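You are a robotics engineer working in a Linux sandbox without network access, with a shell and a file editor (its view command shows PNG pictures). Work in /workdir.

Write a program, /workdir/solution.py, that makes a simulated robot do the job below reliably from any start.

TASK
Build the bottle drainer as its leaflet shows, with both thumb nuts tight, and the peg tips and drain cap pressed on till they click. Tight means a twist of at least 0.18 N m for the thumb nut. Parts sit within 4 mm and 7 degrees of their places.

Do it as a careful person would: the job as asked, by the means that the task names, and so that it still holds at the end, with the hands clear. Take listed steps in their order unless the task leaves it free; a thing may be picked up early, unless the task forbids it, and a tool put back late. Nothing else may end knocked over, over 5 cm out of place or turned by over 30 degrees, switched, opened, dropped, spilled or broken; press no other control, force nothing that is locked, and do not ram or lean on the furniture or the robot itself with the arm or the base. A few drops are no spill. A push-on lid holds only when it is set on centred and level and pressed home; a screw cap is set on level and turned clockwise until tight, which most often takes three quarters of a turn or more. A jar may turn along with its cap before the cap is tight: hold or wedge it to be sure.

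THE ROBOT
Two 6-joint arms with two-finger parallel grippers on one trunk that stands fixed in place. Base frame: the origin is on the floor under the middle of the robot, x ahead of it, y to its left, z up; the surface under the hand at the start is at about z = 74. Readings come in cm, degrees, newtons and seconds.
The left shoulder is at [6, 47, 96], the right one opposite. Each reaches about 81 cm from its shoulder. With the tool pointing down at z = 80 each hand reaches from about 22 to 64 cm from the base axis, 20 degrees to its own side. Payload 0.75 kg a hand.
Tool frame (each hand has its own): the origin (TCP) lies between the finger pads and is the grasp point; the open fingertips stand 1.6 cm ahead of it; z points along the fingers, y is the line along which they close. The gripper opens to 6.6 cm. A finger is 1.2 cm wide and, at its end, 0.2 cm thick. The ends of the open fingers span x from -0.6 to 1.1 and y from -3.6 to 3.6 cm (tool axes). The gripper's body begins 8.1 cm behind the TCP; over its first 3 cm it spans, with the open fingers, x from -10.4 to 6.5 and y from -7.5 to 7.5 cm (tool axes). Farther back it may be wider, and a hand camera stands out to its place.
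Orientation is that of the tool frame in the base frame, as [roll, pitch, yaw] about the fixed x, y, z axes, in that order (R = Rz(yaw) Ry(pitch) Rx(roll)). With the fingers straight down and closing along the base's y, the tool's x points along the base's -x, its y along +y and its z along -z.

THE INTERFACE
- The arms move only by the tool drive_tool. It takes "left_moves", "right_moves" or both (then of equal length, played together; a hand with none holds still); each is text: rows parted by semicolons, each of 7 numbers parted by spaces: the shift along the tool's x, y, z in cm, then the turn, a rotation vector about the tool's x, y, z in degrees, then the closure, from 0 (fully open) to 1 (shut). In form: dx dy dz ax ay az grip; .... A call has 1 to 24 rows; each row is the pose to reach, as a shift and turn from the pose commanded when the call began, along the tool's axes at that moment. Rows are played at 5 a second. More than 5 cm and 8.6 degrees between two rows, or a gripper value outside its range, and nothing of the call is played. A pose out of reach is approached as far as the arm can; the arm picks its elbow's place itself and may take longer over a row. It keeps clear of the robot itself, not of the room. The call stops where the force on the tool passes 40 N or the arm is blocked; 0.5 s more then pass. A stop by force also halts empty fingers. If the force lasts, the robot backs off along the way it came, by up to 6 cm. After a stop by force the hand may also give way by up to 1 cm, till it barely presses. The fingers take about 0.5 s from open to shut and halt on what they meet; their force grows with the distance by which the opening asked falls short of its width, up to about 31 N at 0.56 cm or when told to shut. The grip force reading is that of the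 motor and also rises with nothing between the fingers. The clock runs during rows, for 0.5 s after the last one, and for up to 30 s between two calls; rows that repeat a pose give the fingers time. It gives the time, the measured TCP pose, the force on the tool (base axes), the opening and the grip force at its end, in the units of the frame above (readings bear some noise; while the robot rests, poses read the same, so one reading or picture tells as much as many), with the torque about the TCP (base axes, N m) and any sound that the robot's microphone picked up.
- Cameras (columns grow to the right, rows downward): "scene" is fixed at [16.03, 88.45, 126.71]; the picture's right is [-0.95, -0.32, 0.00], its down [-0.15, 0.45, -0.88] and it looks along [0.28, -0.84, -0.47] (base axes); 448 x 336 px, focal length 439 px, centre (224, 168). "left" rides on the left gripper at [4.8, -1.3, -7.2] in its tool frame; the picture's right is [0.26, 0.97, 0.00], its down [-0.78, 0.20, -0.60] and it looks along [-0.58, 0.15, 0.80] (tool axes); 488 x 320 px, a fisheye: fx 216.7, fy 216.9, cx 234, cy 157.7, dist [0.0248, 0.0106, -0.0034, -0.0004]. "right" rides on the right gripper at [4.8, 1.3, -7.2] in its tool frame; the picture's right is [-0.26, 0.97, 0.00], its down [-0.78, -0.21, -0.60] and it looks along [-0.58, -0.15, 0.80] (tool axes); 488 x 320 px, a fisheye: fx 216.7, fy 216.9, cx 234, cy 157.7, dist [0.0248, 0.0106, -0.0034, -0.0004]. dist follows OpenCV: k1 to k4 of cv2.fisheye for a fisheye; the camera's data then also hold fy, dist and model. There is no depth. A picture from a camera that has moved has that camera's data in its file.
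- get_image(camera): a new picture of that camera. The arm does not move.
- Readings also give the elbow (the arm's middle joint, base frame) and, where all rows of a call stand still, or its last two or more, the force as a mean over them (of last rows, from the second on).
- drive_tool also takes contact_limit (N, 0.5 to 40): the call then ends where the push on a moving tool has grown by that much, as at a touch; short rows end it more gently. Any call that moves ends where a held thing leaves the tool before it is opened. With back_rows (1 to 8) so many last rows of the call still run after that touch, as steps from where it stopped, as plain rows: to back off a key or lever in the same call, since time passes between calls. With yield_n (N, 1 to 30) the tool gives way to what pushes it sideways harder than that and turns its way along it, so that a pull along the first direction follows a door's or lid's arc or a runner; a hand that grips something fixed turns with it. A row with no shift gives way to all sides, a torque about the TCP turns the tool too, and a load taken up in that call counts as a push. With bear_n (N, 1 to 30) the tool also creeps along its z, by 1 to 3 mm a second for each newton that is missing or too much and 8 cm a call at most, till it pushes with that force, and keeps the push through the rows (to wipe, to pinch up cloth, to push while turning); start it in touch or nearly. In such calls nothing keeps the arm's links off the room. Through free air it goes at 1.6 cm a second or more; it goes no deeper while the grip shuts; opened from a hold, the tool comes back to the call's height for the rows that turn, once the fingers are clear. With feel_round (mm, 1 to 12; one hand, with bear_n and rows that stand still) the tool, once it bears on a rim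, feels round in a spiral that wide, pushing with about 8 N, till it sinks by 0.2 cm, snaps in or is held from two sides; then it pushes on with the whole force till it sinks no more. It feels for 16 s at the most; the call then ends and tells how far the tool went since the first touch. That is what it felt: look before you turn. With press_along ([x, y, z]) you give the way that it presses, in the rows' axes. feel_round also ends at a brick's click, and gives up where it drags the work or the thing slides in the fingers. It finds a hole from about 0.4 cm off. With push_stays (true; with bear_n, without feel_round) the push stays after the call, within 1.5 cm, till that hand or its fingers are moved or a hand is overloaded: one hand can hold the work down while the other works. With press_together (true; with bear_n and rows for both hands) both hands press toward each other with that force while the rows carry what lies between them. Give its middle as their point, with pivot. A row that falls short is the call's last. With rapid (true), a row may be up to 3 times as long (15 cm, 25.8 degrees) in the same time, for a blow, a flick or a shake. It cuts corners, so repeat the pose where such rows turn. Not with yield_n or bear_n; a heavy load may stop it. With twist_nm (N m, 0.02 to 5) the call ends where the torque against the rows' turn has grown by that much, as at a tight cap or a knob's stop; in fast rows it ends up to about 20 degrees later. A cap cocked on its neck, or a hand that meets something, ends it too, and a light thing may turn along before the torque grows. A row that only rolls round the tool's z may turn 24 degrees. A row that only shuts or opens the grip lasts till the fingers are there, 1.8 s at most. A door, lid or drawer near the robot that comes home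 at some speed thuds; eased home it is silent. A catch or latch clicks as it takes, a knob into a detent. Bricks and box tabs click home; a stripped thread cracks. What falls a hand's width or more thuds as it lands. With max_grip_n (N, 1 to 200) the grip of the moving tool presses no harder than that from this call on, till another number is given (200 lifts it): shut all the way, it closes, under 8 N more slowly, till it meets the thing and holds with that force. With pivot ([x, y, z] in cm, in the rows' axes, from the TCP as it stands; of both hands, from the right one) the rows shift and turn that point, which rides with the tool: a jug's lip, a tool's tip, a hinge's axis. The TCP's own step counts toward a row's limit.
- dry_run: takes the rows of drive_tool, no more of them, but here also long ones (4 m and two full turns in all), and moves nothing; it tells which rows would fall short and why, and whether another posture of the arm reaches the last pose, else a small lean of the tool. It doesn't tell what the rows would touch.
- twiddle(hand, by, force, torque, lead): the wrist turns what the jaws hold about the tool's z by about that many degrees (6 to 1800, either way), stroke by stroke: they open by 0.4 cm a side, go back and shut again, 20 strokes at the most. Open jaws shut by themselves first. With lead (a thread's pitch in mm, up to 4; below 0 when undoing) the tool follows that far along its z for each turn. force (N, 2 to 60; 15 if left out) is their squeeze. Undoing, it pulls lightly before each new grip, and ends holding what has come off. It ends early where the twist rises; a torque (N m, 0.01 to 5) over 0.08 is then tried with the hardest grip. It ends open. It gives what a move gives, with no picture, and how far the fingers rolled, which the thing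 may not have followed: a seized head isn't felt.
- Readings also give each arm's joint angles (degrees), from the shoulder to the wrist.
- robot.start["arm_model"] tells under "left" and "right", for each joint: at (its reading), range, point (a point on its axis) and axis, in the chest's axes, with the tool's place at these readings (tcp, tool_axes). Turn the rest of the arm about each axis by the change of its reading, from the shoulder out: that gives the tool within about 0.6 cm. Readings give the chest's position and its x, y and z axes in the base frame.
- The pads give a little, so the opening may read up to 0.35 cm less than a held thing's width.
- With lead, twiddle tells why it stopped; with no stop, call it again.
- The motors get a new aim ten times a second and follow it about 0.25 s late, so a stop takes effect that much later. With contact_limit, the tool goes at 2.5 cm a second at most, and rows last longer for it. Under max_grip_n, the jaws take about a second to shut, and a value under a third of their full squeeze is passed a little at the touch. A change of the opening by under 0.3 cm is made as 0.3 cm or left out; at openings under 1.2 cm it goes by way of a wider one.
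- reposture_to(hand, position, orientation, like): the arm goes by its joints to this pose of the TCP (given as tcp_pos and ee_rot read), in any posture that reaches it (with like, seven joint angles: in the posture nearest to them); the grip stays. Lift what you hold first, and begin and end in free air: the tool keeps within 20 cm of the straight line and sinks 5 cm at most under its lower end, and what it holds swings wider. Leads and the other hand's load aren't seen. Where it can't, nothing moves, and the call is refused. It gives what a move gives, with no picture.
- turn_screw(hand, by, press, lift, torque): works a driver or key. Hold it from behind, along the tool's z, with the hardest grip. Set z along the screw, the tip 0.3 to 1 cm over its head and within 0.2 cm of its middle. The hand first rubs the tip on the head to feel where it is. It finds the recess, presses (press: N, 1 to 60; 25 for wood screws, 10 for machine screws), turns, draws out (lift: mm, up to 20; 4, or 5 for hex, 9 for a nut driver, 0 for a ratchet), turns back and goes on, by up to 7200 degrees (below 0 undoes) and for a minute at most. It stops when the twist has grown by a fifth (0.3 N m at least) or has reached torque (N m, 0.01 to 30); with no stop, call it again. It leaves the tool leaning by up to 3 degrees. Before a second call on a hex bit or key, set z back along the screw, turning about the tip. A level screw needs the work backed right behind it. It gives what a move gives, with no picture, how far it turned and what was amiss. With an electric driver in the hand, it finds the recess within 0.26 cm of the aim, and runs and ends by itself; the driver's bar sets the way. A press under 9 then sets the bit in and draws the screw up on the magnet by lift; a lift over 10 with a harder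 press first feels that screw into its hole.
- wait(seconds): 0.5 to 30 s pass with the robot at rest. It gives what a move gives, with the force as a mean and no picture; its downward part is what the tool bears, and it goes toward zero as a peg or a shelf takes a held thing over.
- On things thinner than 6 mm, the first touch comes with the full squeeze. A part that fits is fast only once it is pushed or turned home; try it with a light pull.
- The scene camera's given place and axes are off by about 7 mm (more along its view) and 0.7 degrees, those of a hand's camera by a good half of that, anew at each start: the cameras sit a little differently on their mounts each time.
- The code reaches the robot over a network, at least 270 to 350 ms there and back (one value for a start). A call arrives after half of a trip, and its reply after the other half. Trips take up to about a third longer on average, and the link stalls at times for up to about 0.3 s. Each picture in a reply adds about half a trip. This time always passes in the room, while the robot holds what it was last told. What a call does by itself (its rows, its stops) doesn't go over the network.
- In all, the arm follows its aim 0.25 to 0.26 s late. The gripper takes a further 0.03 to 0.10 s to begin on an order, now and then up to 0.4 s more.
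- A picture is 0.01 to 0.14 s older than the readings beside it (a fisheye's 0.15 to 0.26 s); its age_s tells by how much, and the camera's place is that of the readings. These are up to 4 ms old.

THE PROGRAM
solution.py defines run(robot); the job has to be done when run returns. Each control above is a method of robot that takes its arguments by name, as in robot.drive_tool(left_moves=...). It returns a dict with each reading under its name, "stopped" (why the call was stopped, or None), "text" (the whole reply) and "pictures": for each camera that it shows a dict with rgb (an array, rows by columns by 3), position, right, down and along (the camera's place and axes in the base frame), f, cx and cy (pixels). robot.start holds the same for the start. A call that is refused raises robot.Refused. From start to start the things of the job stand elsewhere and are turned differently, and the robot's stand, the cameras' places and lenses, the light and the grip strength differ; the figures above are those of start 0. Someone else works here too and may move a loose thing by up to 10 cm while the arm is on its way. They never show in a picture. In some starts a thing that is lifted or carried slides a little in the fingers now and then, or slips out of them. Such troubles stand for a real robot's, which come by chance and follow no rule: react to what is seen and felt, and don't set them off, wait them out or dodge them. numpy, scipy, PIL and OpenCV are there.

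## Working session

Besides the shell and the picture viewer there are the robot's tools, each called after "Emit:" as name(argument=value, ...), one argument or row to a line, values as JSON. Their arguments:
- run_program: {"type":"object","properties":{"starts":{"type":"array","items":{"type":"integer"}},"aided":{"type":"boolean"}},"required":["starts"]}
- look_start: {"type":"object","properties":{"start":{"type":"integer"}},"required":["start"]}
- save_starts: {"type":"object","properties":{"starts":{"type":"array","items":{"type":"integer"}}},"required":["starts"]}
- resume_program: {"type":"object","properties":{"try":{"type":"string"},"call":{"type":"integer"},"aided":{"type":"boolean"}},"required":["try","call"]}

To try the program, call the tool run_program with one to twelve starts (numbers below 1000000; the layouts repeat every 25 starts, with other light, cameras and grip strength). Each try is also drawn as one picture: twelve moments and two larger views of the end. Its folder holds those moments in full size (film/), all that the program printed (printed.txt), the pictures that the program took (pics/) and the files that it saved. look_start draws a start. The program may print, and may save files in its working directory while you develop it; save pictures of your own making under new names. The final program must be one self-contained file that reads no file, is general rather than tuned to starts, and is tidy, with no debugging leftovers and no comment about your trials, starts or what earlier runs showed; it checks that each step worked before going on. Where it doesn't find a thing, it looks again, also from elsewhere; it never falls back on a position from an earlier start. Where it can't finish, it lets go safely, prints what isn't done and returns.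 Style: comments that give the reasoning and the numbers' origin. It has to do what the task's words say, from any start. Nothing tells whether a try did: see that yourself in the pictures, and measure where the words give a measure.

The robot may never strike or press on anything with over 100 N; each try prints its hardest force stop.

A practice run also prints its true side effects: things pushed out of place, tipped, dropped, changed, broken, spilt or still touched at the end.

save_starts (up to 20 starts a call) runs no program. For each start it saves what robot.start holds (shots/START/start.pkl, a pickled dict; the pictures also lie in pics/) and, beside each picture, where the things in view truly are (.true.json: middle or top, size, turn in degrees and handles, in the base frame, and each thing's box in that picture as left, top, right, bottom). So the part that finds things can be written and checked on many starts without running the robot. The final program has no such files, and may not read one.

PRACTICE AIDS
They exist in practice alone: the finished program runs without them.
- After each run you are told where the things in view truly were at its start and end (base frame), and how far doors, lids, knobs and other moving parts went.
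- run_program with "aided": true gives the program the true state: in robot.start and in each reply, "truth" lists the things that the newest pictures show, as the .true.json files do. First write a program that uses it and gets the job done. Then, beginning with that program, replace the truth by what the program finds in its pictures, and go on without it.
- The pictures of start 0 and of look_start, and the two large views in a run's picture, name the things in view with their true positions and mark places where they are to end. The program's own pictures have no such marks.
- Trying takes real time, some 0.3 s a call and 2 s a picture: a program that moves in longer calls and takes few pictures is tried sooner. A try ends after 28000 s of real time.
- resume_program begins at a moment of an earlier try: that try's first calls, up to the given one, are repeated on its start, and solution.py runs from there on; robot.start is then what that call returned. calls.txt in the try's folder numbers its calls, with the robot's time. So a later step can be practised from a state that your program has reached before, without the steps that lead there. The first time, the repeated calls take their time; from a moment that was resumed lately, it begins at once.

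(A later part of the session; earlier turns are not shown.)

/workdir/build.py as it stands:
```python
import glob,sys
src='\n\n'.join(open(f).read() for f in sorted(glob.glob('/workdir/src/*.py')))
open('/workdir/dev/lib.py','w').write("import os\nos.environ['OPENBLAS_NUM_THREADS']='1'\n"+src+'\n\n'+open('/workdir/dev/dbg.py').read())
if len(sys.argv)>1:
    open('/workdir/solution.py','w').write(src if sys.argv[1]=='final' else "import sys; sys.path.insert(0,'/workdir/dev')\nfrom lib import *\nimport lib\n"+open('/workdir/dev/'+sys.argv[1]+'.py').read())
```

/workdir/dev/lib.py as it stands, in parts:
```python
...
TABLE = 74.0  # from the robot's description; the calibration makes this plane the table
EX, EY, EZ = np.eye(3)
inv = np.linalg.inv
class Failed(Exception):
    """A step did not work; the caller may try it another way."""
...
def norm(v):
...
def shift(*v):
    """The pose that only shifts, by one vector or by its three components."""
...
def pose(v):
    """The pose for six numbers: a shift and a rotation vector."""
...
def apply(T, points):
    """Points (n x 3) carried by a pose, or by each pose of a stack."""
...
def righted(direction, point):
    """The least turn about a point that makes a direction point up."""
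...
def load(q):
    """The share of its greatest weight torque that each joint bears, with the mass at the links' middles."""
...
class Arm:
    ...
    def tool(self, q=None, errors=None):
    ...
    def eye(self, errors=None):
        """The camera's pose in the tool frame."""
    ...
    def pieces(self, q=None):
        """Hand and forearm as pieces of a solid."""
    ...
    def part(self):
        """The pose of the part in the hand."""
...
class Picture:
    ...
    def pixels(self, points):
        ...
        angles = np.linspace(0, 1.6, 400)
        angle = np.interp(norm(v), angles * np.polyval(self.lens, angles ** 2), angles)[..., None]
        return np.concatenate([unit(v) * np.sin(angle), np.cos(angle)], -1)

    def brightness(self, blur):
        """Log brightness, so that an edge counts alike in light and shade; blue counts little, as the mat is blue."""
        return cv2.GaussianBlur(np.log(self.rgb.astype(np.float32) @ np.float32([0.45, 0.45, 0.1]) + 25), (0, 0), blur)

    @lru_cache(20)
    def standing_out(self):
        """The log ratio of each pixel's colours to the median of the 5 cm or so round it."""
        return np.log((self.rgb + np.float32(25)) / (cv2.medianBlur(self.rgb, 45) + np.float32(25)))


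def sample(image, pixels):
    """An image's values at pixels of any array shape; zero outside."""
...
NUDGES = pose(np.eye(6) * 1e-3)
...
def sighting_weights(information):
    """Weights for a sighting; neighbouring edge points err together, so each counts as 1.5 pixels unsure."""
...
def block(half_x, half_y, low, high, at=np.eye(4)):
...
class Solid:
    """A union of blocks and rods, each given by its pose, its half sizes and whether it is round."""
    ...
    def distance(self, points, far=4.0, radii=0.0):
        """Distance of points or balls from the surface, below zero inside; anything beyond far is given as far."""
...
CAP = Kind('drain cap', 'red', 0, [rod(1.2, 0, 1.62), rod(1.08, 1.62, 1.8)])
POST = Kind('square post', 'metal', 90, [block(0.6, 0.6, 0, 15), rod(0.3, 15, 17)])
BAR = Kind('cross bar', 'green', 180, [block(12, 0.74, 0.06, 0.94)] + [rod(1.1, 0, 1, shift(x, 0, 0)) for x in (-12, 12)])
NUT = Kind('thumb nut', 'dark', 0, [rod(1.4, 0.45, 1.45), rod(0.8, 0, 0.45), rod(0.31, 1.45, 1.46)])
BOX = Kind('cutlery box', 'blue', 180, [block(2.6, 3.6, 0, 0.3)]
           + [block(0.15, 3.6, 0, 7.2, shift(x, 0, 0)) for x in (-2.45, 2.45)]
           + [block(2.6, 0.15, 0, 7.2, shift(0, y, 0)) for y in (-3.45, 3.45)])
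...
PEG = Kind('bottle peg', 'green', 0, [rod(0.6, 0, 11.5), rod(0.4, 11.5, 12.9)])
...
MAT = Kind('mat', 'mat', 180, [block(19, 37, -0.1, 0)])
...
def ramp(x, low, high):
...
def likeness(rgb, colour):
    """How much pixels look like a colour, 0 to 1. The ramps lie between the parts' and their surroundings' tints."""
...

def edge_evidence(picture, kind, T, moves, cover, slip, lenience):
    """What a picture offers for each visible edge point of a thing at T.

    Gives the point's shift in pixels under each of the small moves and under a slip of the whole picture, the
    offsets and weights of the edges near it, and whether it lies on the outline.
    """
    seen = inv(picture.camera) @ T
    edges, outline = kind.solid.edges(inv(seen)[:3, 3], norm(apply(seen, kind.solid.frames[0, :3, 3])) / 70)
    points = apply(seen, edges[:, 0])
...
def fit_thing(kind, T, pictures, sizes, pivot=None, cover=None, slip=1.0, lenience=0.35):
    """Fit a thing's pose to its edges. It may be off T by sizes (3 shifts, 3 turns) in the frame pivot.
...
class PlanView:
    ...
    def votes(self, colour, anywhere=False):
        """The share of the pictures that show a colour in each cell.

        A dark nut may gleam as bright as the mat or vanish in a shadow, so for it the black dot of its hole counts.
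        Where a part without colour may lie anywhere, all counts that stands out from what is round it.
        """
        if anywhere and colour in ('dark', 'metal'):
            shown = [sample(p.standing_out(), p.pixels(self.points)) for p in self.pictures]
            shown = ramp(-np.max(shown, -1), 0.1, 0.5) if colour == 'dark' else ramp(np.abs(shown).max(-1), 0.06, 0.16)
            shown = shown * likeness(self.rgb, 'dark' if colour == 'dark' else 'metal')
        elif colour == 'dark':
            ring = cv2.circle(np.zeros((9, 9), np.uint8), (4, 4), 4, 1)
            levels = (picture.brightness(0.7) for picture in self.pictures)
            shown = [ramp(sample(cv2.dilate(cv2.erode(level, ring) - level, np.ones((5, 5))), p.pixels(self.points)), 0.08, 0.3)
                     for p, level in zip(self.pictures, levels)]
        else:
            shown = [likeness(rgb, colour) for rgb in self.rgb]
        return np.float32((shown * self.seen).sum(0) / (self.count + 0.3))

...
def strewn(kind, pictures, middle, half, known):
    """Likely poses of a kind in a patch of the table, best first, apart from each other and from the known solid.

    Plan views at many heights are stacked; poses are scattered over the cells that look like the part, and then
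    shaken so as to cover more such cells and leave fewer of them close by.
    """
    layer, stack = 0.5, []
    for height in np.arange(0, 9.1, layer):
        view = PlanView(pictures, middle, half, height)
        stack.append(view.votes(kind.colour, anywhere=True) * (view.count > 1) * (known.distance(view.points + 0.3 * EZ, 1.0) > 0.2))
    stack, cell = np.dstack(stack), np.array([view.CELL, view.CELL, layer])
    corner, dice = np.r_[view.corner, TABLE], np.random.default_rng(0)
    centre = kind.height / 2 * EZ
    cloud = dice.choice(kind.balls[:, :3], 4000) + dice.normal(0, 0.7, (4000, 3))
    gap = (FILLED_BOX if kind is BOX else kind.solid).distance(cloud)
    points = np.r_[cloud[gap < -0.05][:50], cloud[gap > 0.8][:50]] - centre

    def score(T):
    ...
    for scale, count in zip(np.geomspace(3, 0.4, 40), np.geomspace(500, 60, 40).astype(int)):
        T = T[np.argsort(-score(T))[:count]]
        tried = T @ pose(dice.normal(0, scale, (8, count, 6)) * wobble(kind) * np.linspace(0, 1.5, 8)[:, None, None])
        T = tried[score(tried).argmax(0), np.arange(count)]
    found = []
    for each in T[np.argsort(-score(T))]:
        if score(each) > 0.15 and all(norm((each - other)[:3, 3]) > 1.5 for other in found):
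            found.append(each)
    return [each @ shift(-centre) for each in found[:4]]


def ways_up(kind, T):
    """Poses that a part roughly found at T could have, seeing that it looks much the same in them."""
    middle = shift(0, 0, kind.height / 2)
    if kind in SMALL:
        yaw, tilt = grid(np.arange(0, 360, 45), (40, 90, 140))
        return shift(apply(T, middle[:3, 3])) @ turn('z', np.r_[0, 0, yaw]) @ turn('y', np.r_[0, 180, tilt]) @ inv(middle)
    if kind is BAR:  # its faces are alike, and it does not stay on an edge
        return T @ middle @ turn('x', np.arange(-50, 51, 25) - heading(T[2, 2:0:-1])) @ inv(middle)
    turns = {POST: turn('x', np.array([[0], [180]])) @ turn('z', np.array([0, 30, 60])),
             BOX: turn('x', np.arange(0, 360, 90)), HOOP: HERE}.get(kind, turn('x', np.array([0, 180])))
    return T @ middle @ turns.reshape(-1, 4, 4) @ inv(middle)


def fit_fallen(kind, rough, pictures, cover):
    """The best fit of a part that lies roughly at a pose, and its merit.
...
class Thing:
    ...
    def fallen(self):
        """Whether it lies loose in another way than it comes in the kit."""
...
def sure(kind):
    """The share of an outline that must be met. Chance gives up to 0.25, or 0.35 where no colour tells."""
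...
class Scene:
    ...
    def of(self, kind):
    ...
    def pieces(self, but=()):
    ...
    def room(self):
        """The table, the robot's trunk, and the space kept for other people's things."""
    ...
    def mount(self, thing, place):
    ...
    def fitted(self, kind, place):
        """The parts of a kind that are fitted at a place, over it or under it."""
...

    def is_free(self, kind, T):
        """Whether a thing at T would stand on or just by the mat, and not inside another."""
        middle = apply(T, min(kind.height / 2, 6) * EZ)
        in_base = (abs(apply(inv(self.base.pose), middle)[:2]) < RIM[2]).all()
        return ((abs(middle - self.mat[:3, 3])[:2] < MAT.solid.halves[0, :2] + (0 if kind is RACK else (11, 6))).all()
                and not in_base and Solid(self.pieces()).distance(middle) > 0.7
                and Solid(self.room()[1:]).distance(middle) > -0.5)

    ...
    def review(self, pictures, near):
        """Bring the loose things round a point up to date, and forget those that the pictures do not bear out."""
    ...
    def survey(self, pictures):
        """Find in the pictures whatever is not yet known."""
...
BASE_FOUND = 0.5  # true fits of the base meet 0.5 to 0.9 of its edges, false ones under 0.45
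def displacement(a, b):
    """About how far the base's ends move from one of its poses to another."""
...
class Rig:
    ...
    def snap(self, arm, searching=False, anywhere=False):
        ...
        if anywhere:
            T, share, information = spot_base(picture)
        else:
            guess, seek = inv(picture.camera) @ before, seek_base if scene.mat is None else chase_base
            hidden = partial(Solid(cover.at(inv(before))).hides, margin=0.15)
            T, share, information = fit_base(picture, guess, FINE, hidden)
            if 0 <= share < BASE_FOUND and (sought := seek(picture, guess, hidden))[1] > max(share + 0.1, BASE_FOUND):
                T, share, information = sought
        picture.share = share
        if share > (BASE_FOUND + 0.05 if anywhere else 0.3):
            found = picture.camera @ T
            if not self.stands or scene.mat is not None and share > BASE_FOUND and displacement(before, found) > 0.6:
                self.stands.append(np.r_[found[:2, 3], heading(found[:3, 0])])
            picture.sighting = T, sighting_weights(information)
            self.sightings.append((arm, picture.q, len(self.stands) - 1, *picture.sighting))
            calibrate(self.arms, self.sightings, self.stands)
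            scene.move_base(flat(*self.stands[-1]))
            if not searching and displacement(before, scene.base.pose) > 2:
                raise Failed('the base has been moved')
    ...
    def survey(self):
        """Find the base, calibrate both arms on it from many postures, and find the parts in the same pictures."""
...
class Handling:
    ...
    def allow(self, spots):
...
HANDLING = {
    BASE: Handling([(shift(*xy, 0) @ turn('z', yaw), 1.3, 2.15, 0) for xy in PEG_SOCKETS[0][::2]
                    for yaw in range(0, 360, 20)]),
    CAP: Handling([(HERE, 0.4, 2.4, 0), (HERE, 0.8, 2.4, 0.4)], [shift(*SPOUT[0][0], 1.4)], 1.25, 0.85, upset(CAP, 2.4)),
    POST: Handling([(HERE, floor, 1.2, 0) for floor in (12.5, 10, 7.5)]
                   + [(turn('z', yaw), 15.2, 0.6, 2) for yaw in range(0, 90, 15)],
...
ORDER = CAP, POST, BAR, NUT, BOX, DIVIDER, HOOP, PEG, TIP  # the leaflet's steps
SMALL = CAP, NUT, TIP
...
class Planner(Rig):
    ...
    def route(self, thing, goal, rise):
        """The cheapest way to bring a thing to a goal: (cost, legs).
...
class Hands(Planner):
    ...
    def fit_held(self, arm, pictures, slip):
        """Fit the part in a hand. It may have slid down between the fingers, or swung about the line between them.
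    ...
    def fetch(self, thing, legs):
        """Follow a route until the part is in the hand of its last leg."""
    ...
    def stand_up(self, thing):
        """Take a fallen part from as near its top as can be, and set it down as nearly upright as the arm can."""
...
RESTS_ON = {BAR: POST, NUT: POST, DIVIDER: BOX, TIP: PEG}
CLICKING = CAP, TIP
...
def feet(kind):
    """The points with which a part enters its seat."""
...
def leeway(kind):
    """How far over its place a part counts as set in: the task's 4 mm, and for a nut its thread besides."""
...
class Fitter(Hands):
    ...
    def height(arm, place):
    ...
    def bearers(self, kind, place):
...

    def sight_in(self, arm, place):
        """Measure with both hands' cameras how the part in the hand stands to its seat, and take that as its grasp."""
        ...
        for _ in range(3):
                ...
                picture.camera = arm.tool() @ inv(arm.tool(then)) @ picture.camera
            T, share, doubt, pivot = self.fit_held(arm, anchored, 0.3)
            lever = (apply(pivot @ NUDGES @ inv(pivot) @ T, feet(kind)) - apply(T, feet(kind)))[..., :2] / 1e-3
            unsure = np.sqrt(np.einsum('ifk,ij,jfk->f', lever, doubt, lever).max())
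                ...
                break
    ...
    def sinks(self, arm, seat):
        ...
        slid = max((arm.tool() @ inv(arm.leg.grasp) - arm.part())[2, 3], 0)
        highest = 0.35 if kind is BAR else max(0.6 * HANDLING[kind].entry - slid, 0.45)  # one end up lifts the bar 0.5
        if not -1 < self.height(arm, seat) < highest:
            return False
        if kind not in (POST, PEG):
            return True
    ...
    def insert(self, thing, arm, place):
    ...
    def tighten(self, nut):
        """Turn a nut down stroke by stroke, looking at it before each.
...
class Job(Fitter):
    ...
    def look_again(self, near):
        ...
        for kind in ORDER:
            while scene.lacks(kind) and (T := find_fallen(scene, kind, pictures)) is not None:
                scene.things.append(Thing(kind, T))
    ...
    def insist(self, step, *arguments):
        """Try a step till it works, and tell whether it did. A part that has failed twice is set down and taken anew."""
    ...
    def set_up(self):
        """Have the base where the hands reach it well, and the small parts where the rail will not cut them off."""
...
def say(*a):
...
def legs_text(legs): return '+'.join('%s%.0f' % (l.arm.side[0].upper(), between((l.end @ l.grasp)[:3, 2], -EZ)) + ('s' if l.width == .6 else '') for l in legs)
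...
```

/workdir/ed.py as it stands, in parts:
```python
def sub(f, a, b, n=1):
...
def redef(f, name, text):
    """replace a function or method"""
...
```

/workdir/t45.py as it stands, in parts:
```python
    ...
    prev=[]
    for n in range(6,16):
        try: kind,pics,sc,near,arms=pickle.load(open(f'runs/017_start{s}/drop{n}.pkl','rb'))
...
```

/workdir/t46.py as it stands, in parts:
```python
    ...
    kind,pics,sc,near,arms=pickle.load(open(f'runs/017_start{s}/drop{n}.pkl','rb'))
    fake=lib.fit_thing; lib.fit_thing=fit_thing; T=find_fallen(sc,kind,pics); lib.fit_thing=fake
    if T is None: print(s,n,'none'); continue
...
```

```bash
cd /workdir && python - <<'E'
import pickle
f=open('runs/018_start84/spy.pkl','rb')
while 1:
    n,name,kw,o=pickle.load(f)
    if n>248: break
    if (n in range(222,227) or n>244) and 'left_width' in o: print(n,name,o['left_width'],o['left_finger_force'],o['left_tcp_pos'],o['left_wrist_force'],o['stopped'])
E
grep -h "gripped" runs/01[678]_start*/out.txt | awk '{print $5}' | sort -n | awk '{c[sprintf("%.1f",$1)]++} END{for(k in c) print k":"c[k]}' | sort -n | tr '\n' ' '; grep -h "TIGHT" runs/018_start*/out.txt | awk '{print $5"/"$6}' | tr '\n' ' '; grep -h "fallen\|refit\|FORCED\|looked again" runs/018_start{75,76,77,78,79,80,81,82}/out.txt | cut -c1-120 | uniq -f3 | head -50
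```

```text
223 drive_tool 4.55 0.1 [26.02, 3.26, 79.07] [-1.0, 1.9, 4.9] None
224 drive_tool 4.55 0.1 [25.82, 2.78, 76.6] [-6.0, 12.8, 3.8] None
225 drive_tool 0.0 20.9 [25.86, 2.63, 76.63] [-3.0, 7.9, 3.6] None
226 drive_tool 0.0 20.2 [25.87, 2.61, 76.64] [-4.3, 6.4, 4.5] None
245 drive_tool 4.55 0.0 [26.12, -5.27, 79.3] [-7.1, 14.8, 4.1] None
246 drive_tool 4.55 0.0 [25.62, -6.01, 77.03] [-7.4, 14.4, 4.8] None
247 drive_tool 2.61 26.1 [25.63, -6.1, 77.04] [-5.4, 12.2, 4.2] None
248 drive_tool 2.61 25.9 [25.41, -6.08, 83.15] [-1.7, 2.8, -8.1] None
0.0:1 0.3:49 0.4:1 0.5:5 1.0:18 1.1:355 1.5:37 1.6:7 1.7:156 1.8:8 2.0:22 2.1:9 2.2:8 2.3:38 2.5:2 2.6:64 2.7:41 5.1:52 15.0:1 2196/1 2196/1 2208/1 2212/1 2220/1 2264/1 2228/1 2212/1 2224/1 2212/1 2184/1 2212/1 2192/1 2220/1 2220/1 2224/1 2220/1 2232/1 2204/1 2208/1 2240/1 2200/2 2316/1 [803 1768s c62] looked again [48.76 12.69 75.  ] []
[933 2077s c81] looked again [49.    7.68 75.  ] []
[993 2235s c84] looked again [ 36.11 -15.29  74.  ] []
[1045 2364s c90] looked again [42.4   7.18 75.  ] []
[1054 2386s c91] FORCED DROP peg tip [28.72 23.33 95.72] 0.00
[1070 2431s c92] looked again [28.73 23.32 95.72] []
[1070 2431s c94] refit peg tip [28.66 23.45 75.1 ] 0.00
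[938 2302s c70] FORCED DROP bottle peg [50.68 -8.8  87.93] 0.00
[958 2355s c76] looked again [50.68 -8.72 87.92] ['bottle peg']
[989 2432s c86] fallen bottle peg 0.68 (array([ 54.83, -13.28,  77.2 ]), np.float64(91.0))
[1003 2482s c87] refit bottle peg [ 54.83 -13.24  77.2 ] 90.93
[268 664s c48] FORCED DROP thumb nut [36.19 -4.65 84.54] 0.00
[287 717s c49] looked again [36.21 -4.67 84.6 ] []
[134 346s c25] FORCED DROP drain cap [ 42.14 -22.9   79.83] 0.00
[154 400s c27] looked again [ 42.15 -22.92  79.85] ['drain cap']
[184 469s c35] fallen drain cap 0.59 (array([ 42.06, -22.92,  76.85]), np.float64(1.0))
[200 517s c38] refit drain cap [ 42.06 -22.93  76.96] 3.37
[228 595s c41] looked again [ 38.79 -27.4   74.  ] []
[228 595s c44] refit drain cap [ 38.6  -27.42  74.9 ] 0.00
[228 554s c43] FORCED DROP cross bar [35.34  0.59 80.71] 0.00
[247 609s c43] looked again [35.3   0.58 80.75] []
[1052 2645s c84] looked again [50.99 -1.83 75.  ] []
[1114 2807s c88] looked again [ 36.27 -15.16  74.  ] []
[1181 2958s c94] looked again [44.51 -1.68 75.  ] []
[1201 3010s c96] looked again [34.47 29.59 74.  ] []
[1201 3010s c99] refit peg tip [38.93 22.73 75.1 ] 0.00
[197 518s c47] FORCED DROP square post [40.8  22.   80.89] 0.00
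[217 570s c49] looked again [40.8  21.99 80.89] ['square post']
[249 644s c60] fallen square post 0.62 (array([74.96,  3.08, 75.25]), np.float64(87.0))
[263 696s c62] refit square post [75.17  2.44 75.42] 91.96
[320 847s c77] looked again [54.51 17.02 75.  ] []
[661 1668s c88] looked again [54.54 16.96 91.  ] []
[942 2228s c86] FORCED DROP peg tip [29.35 -5.07 81.97] 0.00
[961 2281s c87] looked again [29.36 -5.05 82.02] []
[961 2281s c89] refit peg tip [29.37 -5.36 75.1 ] 0.00
[909 2334s c66] FORCED DROP bottle peg [48.66 -5.07 87.3 ] 0.00
[928 2389s c69] looked again [48.71 -5.1  87.31] ['bottle peg']
[959 2464s c77] fallen bottle peg 0.76 (array([48.89,  0.75, 78.11]), np.float64(89.0))
[974 2514s c78] refit bottle peg [48.89  0.59 78.1 ] 89.59
```

```bash
cd /workdir && cat > /tmp/p.py <<'E'
from ed import *
redef('g2','find_fallen','''
def find_fallen(scene, kind, pictures, near):
    """The pose of a part that lies any way up, round a point or else anywhere on the mat; None if none is seen."""
    known = scene.pieces()
    for middle, half in ((near, np.array([14, 14])), (scene.mat[:2, 3], MAT.solid.halves[0, :2] + (4, 6))):
        fits = [fit_fallen(kind, guess, pictures, Solid(known))
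                for guess in strewn(kind, pictures, middle, half, Solid(known + scene.room()))]
        T, merit = max(fits, key=lambda fit: fit[1], default=(None, 0))
        say('fallen', kind.name, merit, T is not None and apply(T, kind.height / 2 * EZ))  # DEV
        if merit > sure(kind) + 0.15:
            return T
    return None
''')
sub('l',"find_fallen(scene, kind, pictures))","find_fallen(scene, kind, pictures, near))")
sub('k',"""        highest = 0.35 if kind is BAR else max(0.6 * HANDLING[kind].entry - slid, 0.45)  # one end up lifts the bar 0.5
        if not -1 < self.height(arm, seat) < highest:
            return False
""","""        if kind is BAR:  # with one end on a stud it stays 0.5 cm high, and beside the posts it goes on down
            return -1.1 < self.height(arm, seat) < 0.35
        if self.height(arm, seat) > max(0.6 * HANDLING[kind].entry - slid, 0.45):
            return False
""")
sub('k',"""            T, share, doubt, pivot = self.fit_held(arm, anchored, 0.3)
""","""            if kind in SMALL:
                self.gauge_distance(arm, [picture for picture in anchored if picture.arm is not arm])
            T, share, doubt, pivot = self.fit_held(arm, anchored, 0.3)
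""")
sub('k',"""    def sight_in(self""",'''    def gauge_distance(self, arm, pictures):
        """Its own camera hardly tells how far off a small part in a hand is, so the other hand's pictures have the first say."""
        kind, foot = arm.held.kind, arm.part()[:3, 3]
        along_view = inv(righted((arm.tool() @ arm.eye())[:3, 3] - foot, foot)) @ shift(foot)
        T, share, _ = fit_thing(kind, arm.part(), pictures, (0.15, 0.15, 0.5, 0, 0, 0), along_view, Solid(self.scene.pieces()), 0.3)
        if share > sure(kind):
            arm.grasp = inv(arm.tool()) @ T

    def sight_in(self''')
sub('h',"""        picture.share = share
        if share > (BASE_FOUND + 0.05 if anywhere else 0.3):
            found""","""        if share > (BASE_FOUND + 0.05 if anywhere else 0.3) and (scene.mat is None or is_telling(T, information)):
            picture.share, found""")
sub('h',"picture.share, found = picture.camera @ T","picture.share, found = share, picture.camera @ T")
open('/workdir/src/c_base.py','a').write('''

def is_telling(seen, information):
    """Whether a sighting fixes the base's middle to 0.5 cm. A mere corner of the base can be fitted in many ways."""
    moves = (apply(NUDGES, seen[:3, 3]) - seen[:3, 3]) / 1e-3
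    return np.linalg.norm(moves.T @ inv(sighting_weights(information))) < 0.5
''')
redef('l','fit','''
    def choose(self, kind, place):
        """The part for a place and its route: the one in a hand or already in this seat, or else the easiest to bring."""
        handling, goal = HANDLING[kind], self.scene.base.pose @ place
        held = [arm.held for arm in self.arms if arm.held]
        loose = [thing for thing in self.scene.of(kind) if thing.place is None]
        things = held or self.scene.loose_at(kind, place)
        if held and held[0].kind is not kind:
            raise Failed('a hand still holds the %s' % held[0].kind.name)
        if not loose:
            raise Failed('no %s was found' % kind.name)
        if not things and any(thing.fallen() for thing in loose):
            handling.allow(handling.spots + handling.spare)
        things = things or [thing for thing in loose if not (thing.fallen() and kind in (*SMALL, BOX))]
        if not things:
            self.stand_up(loose[0])
            raise Failed('the %s had to be stood up first' % kind.name)
        routes = {thing: self.route(thing, goal, handling.entry + 2) for thing in things}
        thing = min(routes, key=lambda each: routes[each][0] - 20 * each.fallen())  # a fallen one may lie in the way
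        say('=====', kind.name, legs_text(routes[thing][1]), routes[thing][0])  # DEV
        return thing, routes[thing][1]

    def fit(self, kind, places):
        """Fit a part in the first of some places, and strike that off."""
        scene = self.scene
        if held := self.arms[0].held or self.arms[1].held:  # it may have shifted so that it only suits another place
            places.sort(key=lambda place: not self.route(held, scene.base.pose @ place, HANDLING[kind].entry + 2)[1])
        elif displacement(self.chosen_stand, scene.base.pose) > 3:
            self.set_up()
        place, goal = places[0], scene.base.pose @ places[0]
        for thing in scene.loose_at(kind, place):
            if (thing.pose - goal)[2, 3] < leeway(kind) and kind not in CLICKING:
                scene.mount(thing, place)
        if not scene.fitted(kind, place):
            thing, legs = self.choose(kind, place)
            leg = self.fetch(thing, legs)
            self.insert(thing, leg.arm, place @ inv(goal) @ leg.end)
        if kind is NUT:
            self.tighten(*scene.fitted(kind, place))
        del places[0]
''')
redef('l','build','''
    def fit_all(self, kind):
        """One step of the leaflet. A place that defies all attempts gets one more round after the others."""
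        scene = self.scene
        places = [place for place in HANDLING[kind].places
                  if kind not in RESTS_ON or len(self.bearers(kind, place)) == len(feet(kind))]
        unborne = len(HANDLING[kind].places) - len(places)
        # The far places first, so that the arm need not reach over the parts that it has fitted.
        side = np.mean([thing.origin[1, 3] for thing in scene.of(kind)] or [0])
        places.sort(key=lambda place: -norm(apply(scene.base.pose, place[:3, 3]) - self.arms[int(side < 0)].shoulder))
        for _ in range(len(places) + 1):
            if places and not self.insist(self.fit, kind, places):
                places.append(places.pop(0))
                if not self.insist(self.recover, True):
                    raise Failed('the hands could not be freed, so all from the %s on is left undone' % kind.name)
        self.undone += ['a %s is not %s' % (kind.name, 'tight' if kind is NUT else 'fitted')] * (unborne + len(places))

    def build(self):
        scene = self.scene
        self.chosen_stand = scene.base.pose
        if any(map(scene.lacks, ORDER)):
            self.insist(self.look_again, scene.base.pose[:3, 3])
        self.insist(self.set_up)
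        for kind in ORDER:
            if kind is POST:
                self.insist(self.bring_forward)
            self.fit_all(kind)
        self.insist(self.inspect)
''')
sub('g','''    def is_free(self, kind, T):''','''    def loose_at(self, kind, place):
        """The parts of a kind that stand in or over a place without counting as fitted."""
        return [thing for thing in self.of(kind) if thing.place is None and thing.pose is not None
                and thing.pose[2, 2] > 0.95 and norm((thing.pose - self.base.pose @ place)[:2, 3]) < 0.6]

    def is_free(self, kind, T):''')
E
PYTHONPATH=. python /tmp/p.py && python build.py && cat > t52.py <<'E'
import sys,glob; sys.path.insert(0,'dev')
from lib import *
for f,kind in (('80/look249',POST),('76/look989',PEG),('82/look959',PEG),('78/look184',CAP)):
    pics,sc,near=pickle.load(open(f'runs/018_start{f}.pkl','rb')); sc.review(pics,near); find_fallen(sc,kind,pics,near)
E
python t52.py & sed -i 's/find_fallen(sc,kind,pics)/find_fallen(sc,kind,pics,near)/; s/range(6,16)/eval(sys.argv[3])/' t45.py t46.py; python t45.py "[1001,1007,1013,1019]" a.png "[6,9,10,13]" | sed -e 's/\(0\.[0-9][0-9]\)[0-9]*/\1/'; wait
```

```text
fallen square post 0.7300783144818852 [48.44 21.04 74.19]
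fallen bottle peg 0.6836624429571603 [ 54.83 -13.31  77.31]
fallen bottle peg 0.7670047204352018 [48.88  0.68 78.11]
fallen drain cap 0.5920702864575517 [ 42.07 -22.92  76.85]
1001 6 fallen saucer hoop 0.41 [47.27  9.86 78.14]
fallen saucer hoop 0.44 [62.95 40.69 75.85]
1001 9 fallen square post 0.57 [72.39 -0.39 75.16]
fallen square post 0.58 [71.89 -6.8  74.78]
1001 10 fallen saucer hoop 0.42 [70.77 44.81 73.84]
fallen saucer hoop 0.49 [59.82 22.55 78.28]
1001 13 fallen square post 0.52 [71.82  3.35 75.19]
fallen square post 0.64 [ 67.27 -17.25  74.6 ]
1007 6 fallen saucer hoop 0.61 [56.08 40.91 77.29]
1007 9 fallen square post 0.42 [ 65.32 -37.6   74.68]
fallen square post 0.44 [ 59.17 -31.02  74.89]
1007 10 fallen saucer hoop 0.34 [44.62 30.01 75.29]
fallen saucer hoop 0.59 [66.54 22.62 74.24]
1007 13 fallen square post 0.76 [61.92 -7.1  74.6 ]
1013 6 fallen saucer hoop 0.35 [52.02 45.16 81.01]
fallen saucer hoop 0.41 [66.12 16.52 80.07]
1013 9 fallen square post 0.78 [ 49.83 -32.17  74.6 ]
1013 10 fallen saucer hoop 0.48 [56.77 35.37 78.12]
fallen saucer hoop 0.43 [28.15 43.71 74.62]
1013 13 fallen square post 0.79 [ 48.33 -14.24  74.6 ]
1019 6 fallen saucer hoop 0.38 [57.19 36.5  76.8 ]
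fallen saucer hoop 0.41 [47.86 37.33 77.96]
1019 9 fallen square post 0.61 [71.24 -5.51 74.41]
1019 10 fallen saucer hoop 0.38 [47.11 38.46 77.79]
fallen saucer hoop 0.36 [59.65 35.96 76.1 ]
1019 13 fallen square post 0.63 [69.33 -3.4  74.5 ]
4.285031080245972
```

View /workdir/v/a.png

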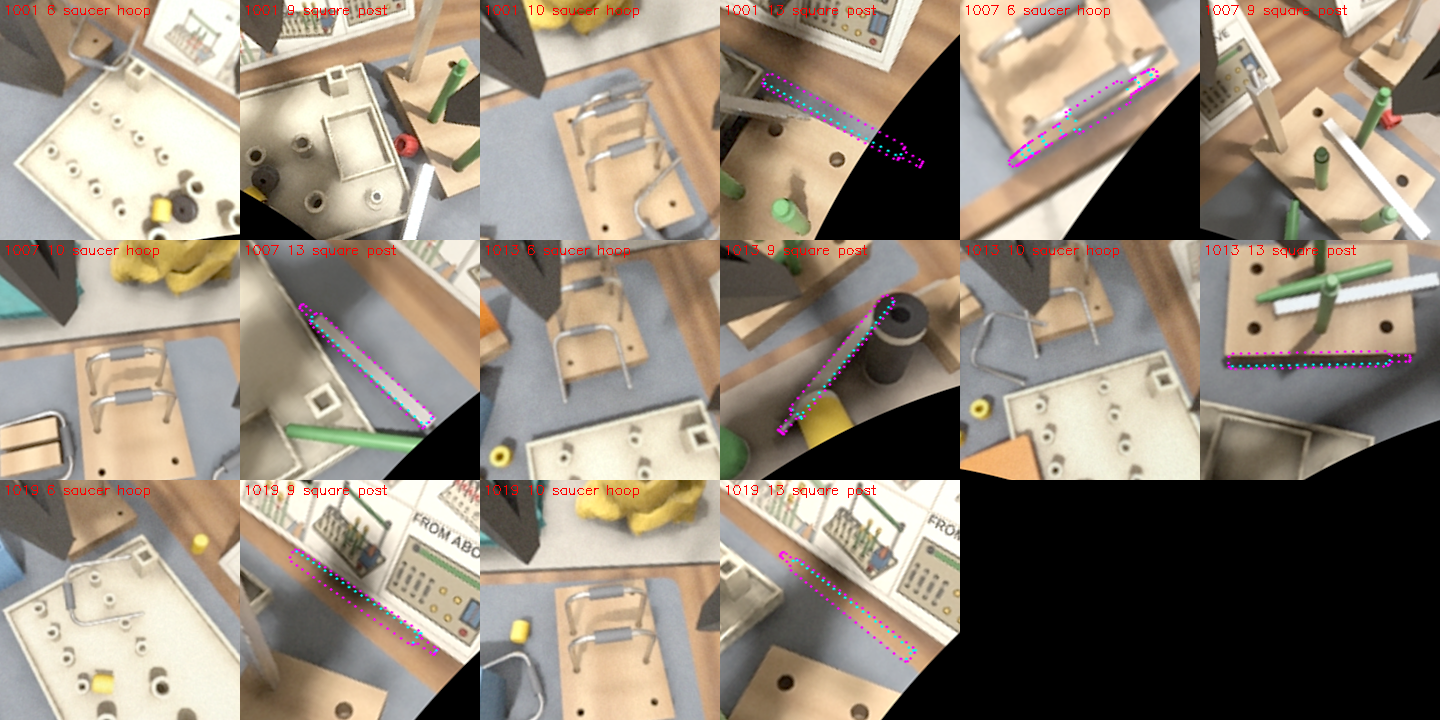

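```bash
cd /workdir && cat > /tmp/p.py <<'E'
from ed import *
sub('f',"""            shown = [sample(p.standing_out(), p.pixels(self.points)) for p in self.pictures]
            shown = ramp(-np.max(shown, -1), 0.1, 0.5) if colour == 'dark' else ramp(np.abs(shown).max(-1), 0.06, 0.16)
            shown = shown * likeness(self.rgb, 'dark' if colour == 'dark' else 'metal')
""","""            shown = [sample(standing_out(p, colour), p.pixels(self.points)) for p in self.pictures]
""")
sub('c','''
    @lru_cache(20)
    def standing_out(self):
        """The log ratio of each pixel's colours to the median of the 5 cm or so round it."""
        return np.log((self.rgb + np.float32(25)) / (cv2.medianBlur(self.rgb, 45) + np.float32(25)))
''','')
sub('f','''def edge_evidence(''','''@lru_cache(32)
def standing_out(picture, colour):
    """Where a picture is grey, and darker (or for metal, brighter) than the median of the 5 cm or so round about."""
    ratio = np.log((picture.rgb + np.float32(25)) / (cv2.medianBlur(picture.rgb, 45) + np.float32(25)))
    if colour == 'dark':
        return ramp(-ratio.max(-1), 0.1, 0.5) * likeness(picture.rgb, colour)
    grey = ramp(picture.rgb.min(-1) / (picture.rgb.max(-1) + np.float32(1)), 0.7, 0.82)
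    return cv2.dilate(ramp(ratio[..., 2], 0.06, 0.2) * grey, np.ones((3, 3)))


def edge_evidence(''')
sub('g2',"""    return [each @ shift(-centre) for each in found[:4]]""","""    say('strewn', [(score(each).round(2), each[:3, 3].round()) for each in found[:3]]) if 0 else 0  # DEV
    return [each @ shift(-centre) for each in found[:4]]""")
E
PYTHONPATH=. python /tmp/p.py && python build.py && (python t52.py | head -1 &  python t45.py "[1001,1007,1013,1019]" a.png "[6,9,10,13]" | sed -e 's/\(0\.[0-9][0-9]\)[0-9]*/\1/' | cut -c1-40 | tr '\n' ';'; wait)
```

```text
fallen square post 0.6170394688917417 [30.9  15.68 74.6 ]
1001 6 fallen saucer hoop 0.57 [70.31  7;fallen saucer hoop 0.45 [62.99 45.09 74.;1001 9 fallen square post 0.68 [ 73.46 -;1001 10 fallen saucer hoop 0.38 [67.32 4;fallen saucer hoop 0.42 [66.39 20.63 75.;1001 13 fallen square post 0.58 [ 72.74 ;fallen square post 0.79 [44.79 -6.43 76.;1007 6 fallen saucer hoop 0.39 [55.92 17;fallen saucer hoop 0.39 [39.71 -3.31 75.;1007 9 fallen square post 0.68 [ 74.48 -;1007 10 fallen saucer hoop 0.34 [47.99 4;fallen saucer hoop 0.59 [57.41 13.77 76.;1007 13 fallen square post 0.76 [61.86 -;1013 6 fallen saucer hoop 0.43 [57.22 19;fallen saucer hoop 0.45 [64.06  6.07 78.;1013 9 fallen square post 0.78 [ 49.88 -;1013 10 fallen saucer hoop 0.48 [57.07 1;fallen saucer hoop 0.42 [66.    6.22 79.;1013 13 fallen square post 0.86 [ 45.33 ;1019 6 fallen saucer hoop 0.41 [69.11 19;fallen saucer hoop 0.47 [71.54  3.65 78.;1019 9 fallen square post 0.58 [71.77 -3;fallen square post 0.62 [71.44 15.57 75.;1019 10 fallen saucer hoop 0.38 [66.64 3;fallen saucer hoop 0.51 [59.75 27.41 75.;1019 13 fallen square post 0.56 [70.58  ;fallen square post 0.87 [43.27  4.23 74.;9.684607028961182;
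```

View /workdir/v/a.png

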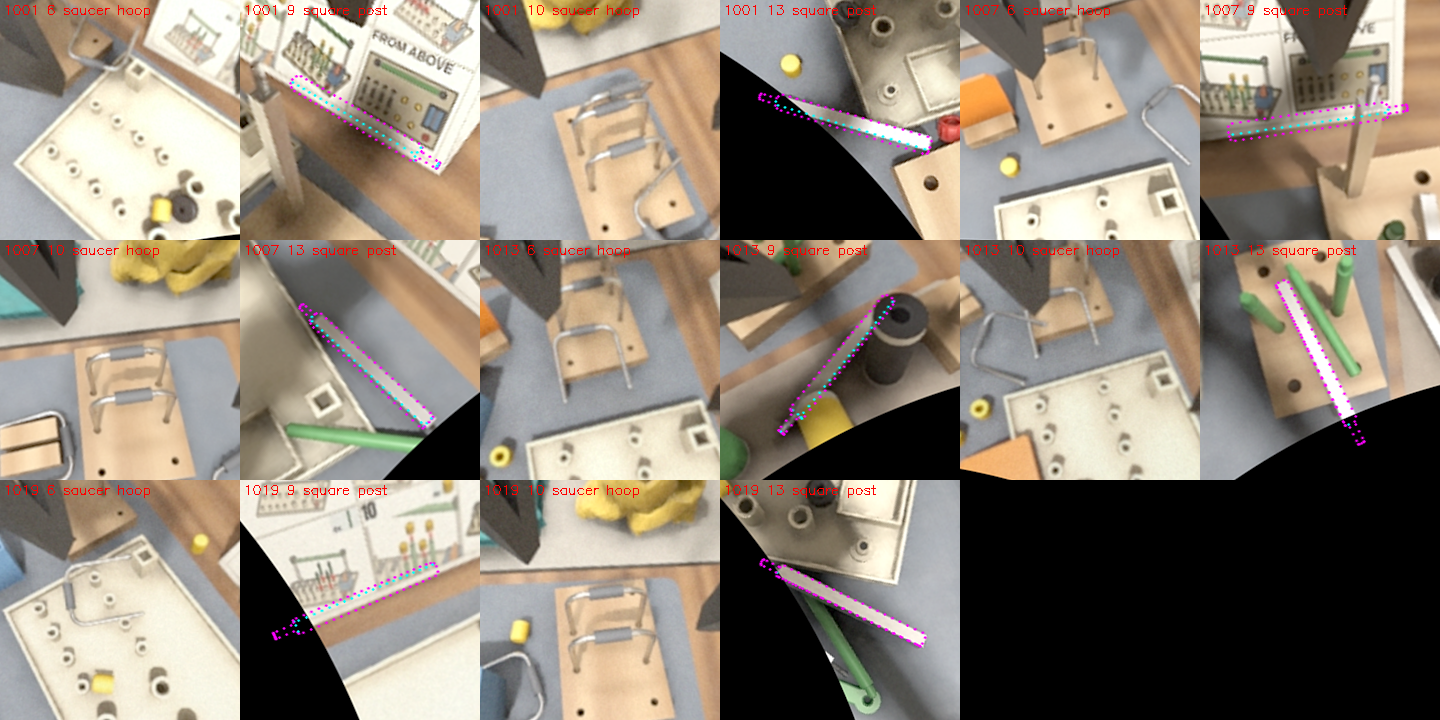

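```bash
cd /workdir && cat > /tmp/p.py <<'E'
from ed import *
sub('g2',"""    say('strewn', [(score(each).round(2), each[:3, 3].round()) for each in found[:3]]) if 0 else 0  # DEV
""","")
sub('g2',"""    known = scene.pieces()
""","""    known, leaflet_foot = scene.pieces(), block(2.5, 23, 0, 10, scene.leaflet)
""")
sub('g2',"Solid(known + scene.room()))]","Solid(known + scene.room() + [leaflet_foot]))]")
sub('g2',"if merit > sure(kind) + 0.15:","if merit > 1.6 * sure(kind):  # among so many poses, chance does better than usual")
sub('g2',"(known.distance(view.points + 0.3 * EZ, 1.0) > 0.2))","(known.distance(np.maximum(view.points, (-999, -999, TABLE + 0.5)), 1.0) > 0.4))")
E
PYTHONPATH=. python /tmp/p.py && python build.py && (python t52.py | head -2 &  python t45.py "[1001,1007,1013,1019]" a.png "[6,8,9,10,12,13]" | sed -e 's/\(0\.[0-9][0-9]\)[0-9]*/\1/; s/fallen [a-z]* //' | cut -c1-32 | tr '\n' ';'; wait)
```

```text
fallen square post 0.6323436685390028 [30.89 14.07 74.6 ]
fallen square post 0.6209509710043145 [42.79 44.23 74.6 ]
1001 6 hoop 0.51 [62.33 18.79 76;hoop 0.45 [62.74 44.87 75.22];1001 8 peg 0.75 [ 44.99 -26.27  ;1001 9 post 0.60 [69.98 -2.76 80;post 0.79 [44.84 -6.44 76.  ];1001 10 hoop 0.39 [64.61 42.12 7;hoop 0.55 [60.16 19.21 79.44];1001 12 peg 0.55 [ 45.12 -24.75 ;1001 13 post 0.62 [62.85 -9.38 7;post 0.75 [44.62 -6.08 76.98];1007 6 hoop 0.42 [66.89 23.28 73;hoop 0.36 [38.35 41.96 78.26];1007 8 peg 0.60 [ 57.38 -13.79  ;1007 9 post 0.66 [ 58.89 -25.89 ;post 0.70 [ 56.97 -25.43  77.4 ];1007 10 hoop 0.37 [49.89 43.33 7;hoop 0.37 [60.07 13.59 76.06];1007 12 peg 0.68 [42.44  0.19 76;1007 13 post 0.81 [62.2  -9.43 7;1013 6 hoop 0.33 [65.07 24.7  78;hoop 0.39 [26.82 45.69 75.25];1013 8 peg 0.74 [ 49.75 -20.65  ;1013 9 post 0.70 [ 50.9  -31.71 ;post 0.51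 [ 62.49 -16.7   74.19];1013 10 hoop 0.44 [56.94 19.51 7;hoop 0.37 [22.44 45.4  75.71];1013 12 peg 0.64 [45.39  3.63 76;1013 13 post 0.86 [ 45.3  -20.57;1019 6 hoop 0.52 [64.96 29.44 73;hoop 0.38 [69.34 50.83 74.72];1019 8 peg 0.77 [ 50.14 -13.82  ;1019 9 post 0.62 [64.39  8.88 76;post 0.88 [39.81  9.49 74.72];1019 10 hoop 0.46 [63.71 50.66 7;hoop 0.31 [66.55 49.41 71.48];1019 12 peg 0.54 [43.46  5.35 75;1019 13 post 0.96 [65.28  9.56 7;3.9895529747009277;
```

```bash
cd /workdir && python - <<'E'
import sys,glob; sys.path.insert(0,'dev')
from lib import *
for f in sorted(glob.glob('runs/01[678]_start*/survey.pkl')):
    sc=pickle.load(open(f,'rb')).scene
    o=[(t.kind.name,t.pose[2].round(2)) for t in sc.things if t.holder is None and norm(t.pose[2]-(0,0,1,74))>.12]
    if o or len(sc.things)!=24: print(f[5:17],len(sc.things),o)
E
df -h /workdir | tail -1
```

```text
016_start57/ 24 [('rack', array([ 0.  , -0.  ,  1.  , 74.14])), ('rack', array([-0.  , -0.  ,  1.  , 73.83]))]
016_start58/ 24 [('rack', array([ 0.  ,  0.  ,  1.  , 74.19])), ('rack', array([ 0.  ,  0.  ,  1.  , 73.81]))]
016_start59/ 24 [('rack', array([ 0.  ,  0.  ,  1.  , 74.19]))]
016_start60/ 24 [('rack', array([-0.  , -0.  ,  1.  , 74.12])), ('rack', array([ 0.  ,  0.  ,  1.  , 73.84]))]
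016_start61/ 24 [('rack', array([ 0.  ,  0.  ,  1.  , 74.18])), ('rack', array([-0.  ,  0.  ,  1.  , 73.81]))]
016_start62/ 24 [('rack', array([ 0. ,  0. ,  1. , 74.2])), ('rack', array([-0.  , -0.  ,  1.  , 73.83]))]
016_start63/ 24 [('rack', array([ 0.  ,  0.  ,  1.  , 74.17])), ('rack', array([ 0.  ,  0.  ,  1.  , 73.83]))]
016_start64/ 24 [('rack', array([ 0.  , -0.  ,  1.  , 74.15])), ('rack', array([ 0.  ,  0.  ,  1.  , 73.82]))]
016_start65/ 24 [('rack', array([ 0.  ,  0.  ,  1.  , 74.13]))]
016_start66/ 24 [('rack', array([-0.  , -0.  ,  1.  , 74.17])), ('rack', array([ 0.  , -0.  ,  1.  , 73.83]))]
016_start67/ 24 [('rack', array([ 0.  ,  0.  ,  1.  , 74.16])), ('rack', array([ 0.  ,  0.  ,  1.  , 73.85])), ('cutlery box', array([ 0.  ,  0.  ,  1.  , 73.85]))]
016_start68/ 24 [('rack', array([ 0.  , -0.  ,  1.  , 74.14])), ('rack', array([-0.  , -0.  ,  1.  , 73.82])), ('cutlery box', array([-0.  , -0.  ,  1.  , 73.87]))]
017_start100 24 [('rack', array([ 0.  ,  0.  ,  1.  , 74.14])), ('rack', array([ 0.  , -0.  ,  1.  , 73.85]))]
017_start100 24 [('rack', array([-0.  , -0.  ,  1.  , 73.84]))]
017_start101 24 [('rack', array([ 0.  ,  0.  ,  1.  , 74.18])), ('rack', array([ 0.  ,  0.  ,  1.  , 73.83]))]
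017_start101 24 [('rack', array([ 0.  ,  0.  ,  1.  , 74.21])), ('rack', array([-0.  , -0.  ,  1.  , 73.84]))]
017_start69/ 24 [('rack', array([ 0.  ,  0.  ,  1.  , 74.19])), ('rack', array([-0.  , -0.  ,  1.  , 73.85]))]
017_start70/ 24 [('rack', array([ 0.  ,  0.  ,  1.  , 74.17])), ('rack', array([-0.  ,  0.  ,  1.  , 73.83])), ('cutlery box', array([ 0.  , -0.  ,  1.  , 73.88]))]
017_start71/ 24 [('rack', array([-0.  ,  0.  ,  1.  , 74.19])), ('rack', array([ 0.  , -0.  ,  1.  , 73.83]))]
017_start72/ 24 [('rack', array([ 0.  , -0.  ,  1.  , 74.14])), ('rack', array([-0.  , -0.  ,  1.  , 73.84]))]
017_start73/ 24 [('rack', array([ 0.  ,  0.  ,  1.  , 74.13])), ('rack', array([ 0.  , -0.  ,  1.  , 73.83]))]
017_start74/ 24 [('rack', array([-0.  ,  0.  ,  1.  , 74.16])), ('rack', array([-0.  , -0.  ,  1.  , 73.86]))]
017_start85/ 24 [('rack', array([ 0.  ,  0.  ,  1.  , 74.15])), ('rack', array([ 0.  ,  0.  ,  1.  , 73.85]))]
017_start90/ 24 [('rack', array([ 0.  ,  0.  ,  1.  , 74.14]))]
018_start75/ 24 [('rack', array([ 0.  ,  0.  ,  1.  , 74.19])), ('rack', array([ 0.  ,  0.  ,  1.  , 73.85]))]
018_start76/ 24 [('rack', array([ 0.  ,  0.  ,  1.  , 74.13])), ('rack', array([ 0.  , -0.  ,  1.  , 73.86]))]
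018_start77/ 24 [('rack', array([ 0.  ,  0.  ,  1.  , 74.16])), ('rack', array([ 0.  , -0.  ,  1.  , 73.81]))]
018_start78/ 24 [('rack', array([ 0.  , -0.  ,  1.  , 73.83]))]
018_start79/ 24 [('rack', array([ 0.  ,  0.  ,  1.  , 74.17])), ('rack', array([-0.  ,  0.  ,  1.  , 73.85]))]
018_start80/ 24 [('rack', array([ 0.  ,  0.  ,  1.  , 74.18])), ('rack', array([-0.  , -0.  ,  1.  , 73.84]))]
018_start81/ 24 [('rack', array([ 0.  ,  0.  ,  1.  , 74.21]))]
018_start82/ 24 [('rack', array([-0.  , -0.  ,  1.  , 73.85]))]
018_start83/ 24 [('rack', array([ 0.  ,  0.  ,  1.  , 74.17])), ('rack', array([ 0.  ,  0.  ,  1.  , 73.83]))]
018_start84/ 24 [('rack', array([ 0. ,  0. ,  1. , 74.2]))]
018_start94/ 24 [('rack', array([ 0.  ,  0.  ,  1.  , 74.19])), ('rack', array([ 0.  , -0.  ,  1.  , 73.83]))]
018_start95/ 24 [('rack', array([ 0.  ,  0.  ,  1.  , 74.18])), ('rack', array([-0.  ,  0.  ,  1.  , 73.83]))]
/dev/vda        252G   16G   66G  20% /
```

```bash
cd /workdir && ls && wc -l src/*.py final.py && cat build.py
```

```text
build.py
dev
ed.py
final.py
lg.sh
mont.py
o0
o1
o2
o3
o4
o5
o6
pics
runs
sb.py
sh.py
shots
sm.py
solution.py
src
st.py
start0
t1.py
t10.py
t11.py
t12.py
t13.py
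t14.py
t15.py
t16.py
t17.py
t18.py
t19.py
t2.py
t20.py
t21.py
t22.py
t23.py
t24.py
t25.py
t26.py
t3.py
t4.py
t40.py
t41.py
t42.py
t42b.py
t43.py
t44.py
t45.py
t46.py
t47.py
t48.py
t49.py
t5.py
t50.py
t51.py
t52.py
t6.py
t7.py
t8.py
t9.py
tb.sh
tdrift.py
tdz.py
th.py
ti.py
tlift.py
tn.py
tn2.py
tslide.py
tsw.py
tt.py
tt2.py
ttr.py
v
   104 src/a_geom.py
   254 src/b_arm.py
   228 src/c_base.py
   110 src/d_shapes.py
    45 src/e_parts.py
   177 src/f_see.py
   108 src/g2_fallen.py
   204 src/g_scene.py
   247 src/h_rig.py
   231 src/i_plan.py
   182 src/j_hands.py
   282 src/k_fit.py
   182 src/l_job.py
  2355 final.py
  4709 total
import glob,sys
src='\n\n'.join(open(f).read() for f in sorted(glob.glob('/workdir/src/*.py')))
lib="import os\nos.environ['OPENBLAS_NUM_THREADS']='1'\n"+src+'\n\n'+open('/workdir/dev/dbg.py').read()
open('/workdir/dev/lib.py','w').write(lib)
final=''.join(l for l in src.splitlines(True) if not l.rstrip().endswith('# DEV'))
open('/workdir/final.py','w').write(final)
if len(sys.argv)>1:
    open('/workdir/solution.py','w').write(final if sys.argv[1]=='final' else "import sys; sys.path.insert(0,'/workdir/dev')\nfrom lib import *\nimport lib\n"+open('/workdir/dev/'+sys.argv[1]+'.py').read())
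```

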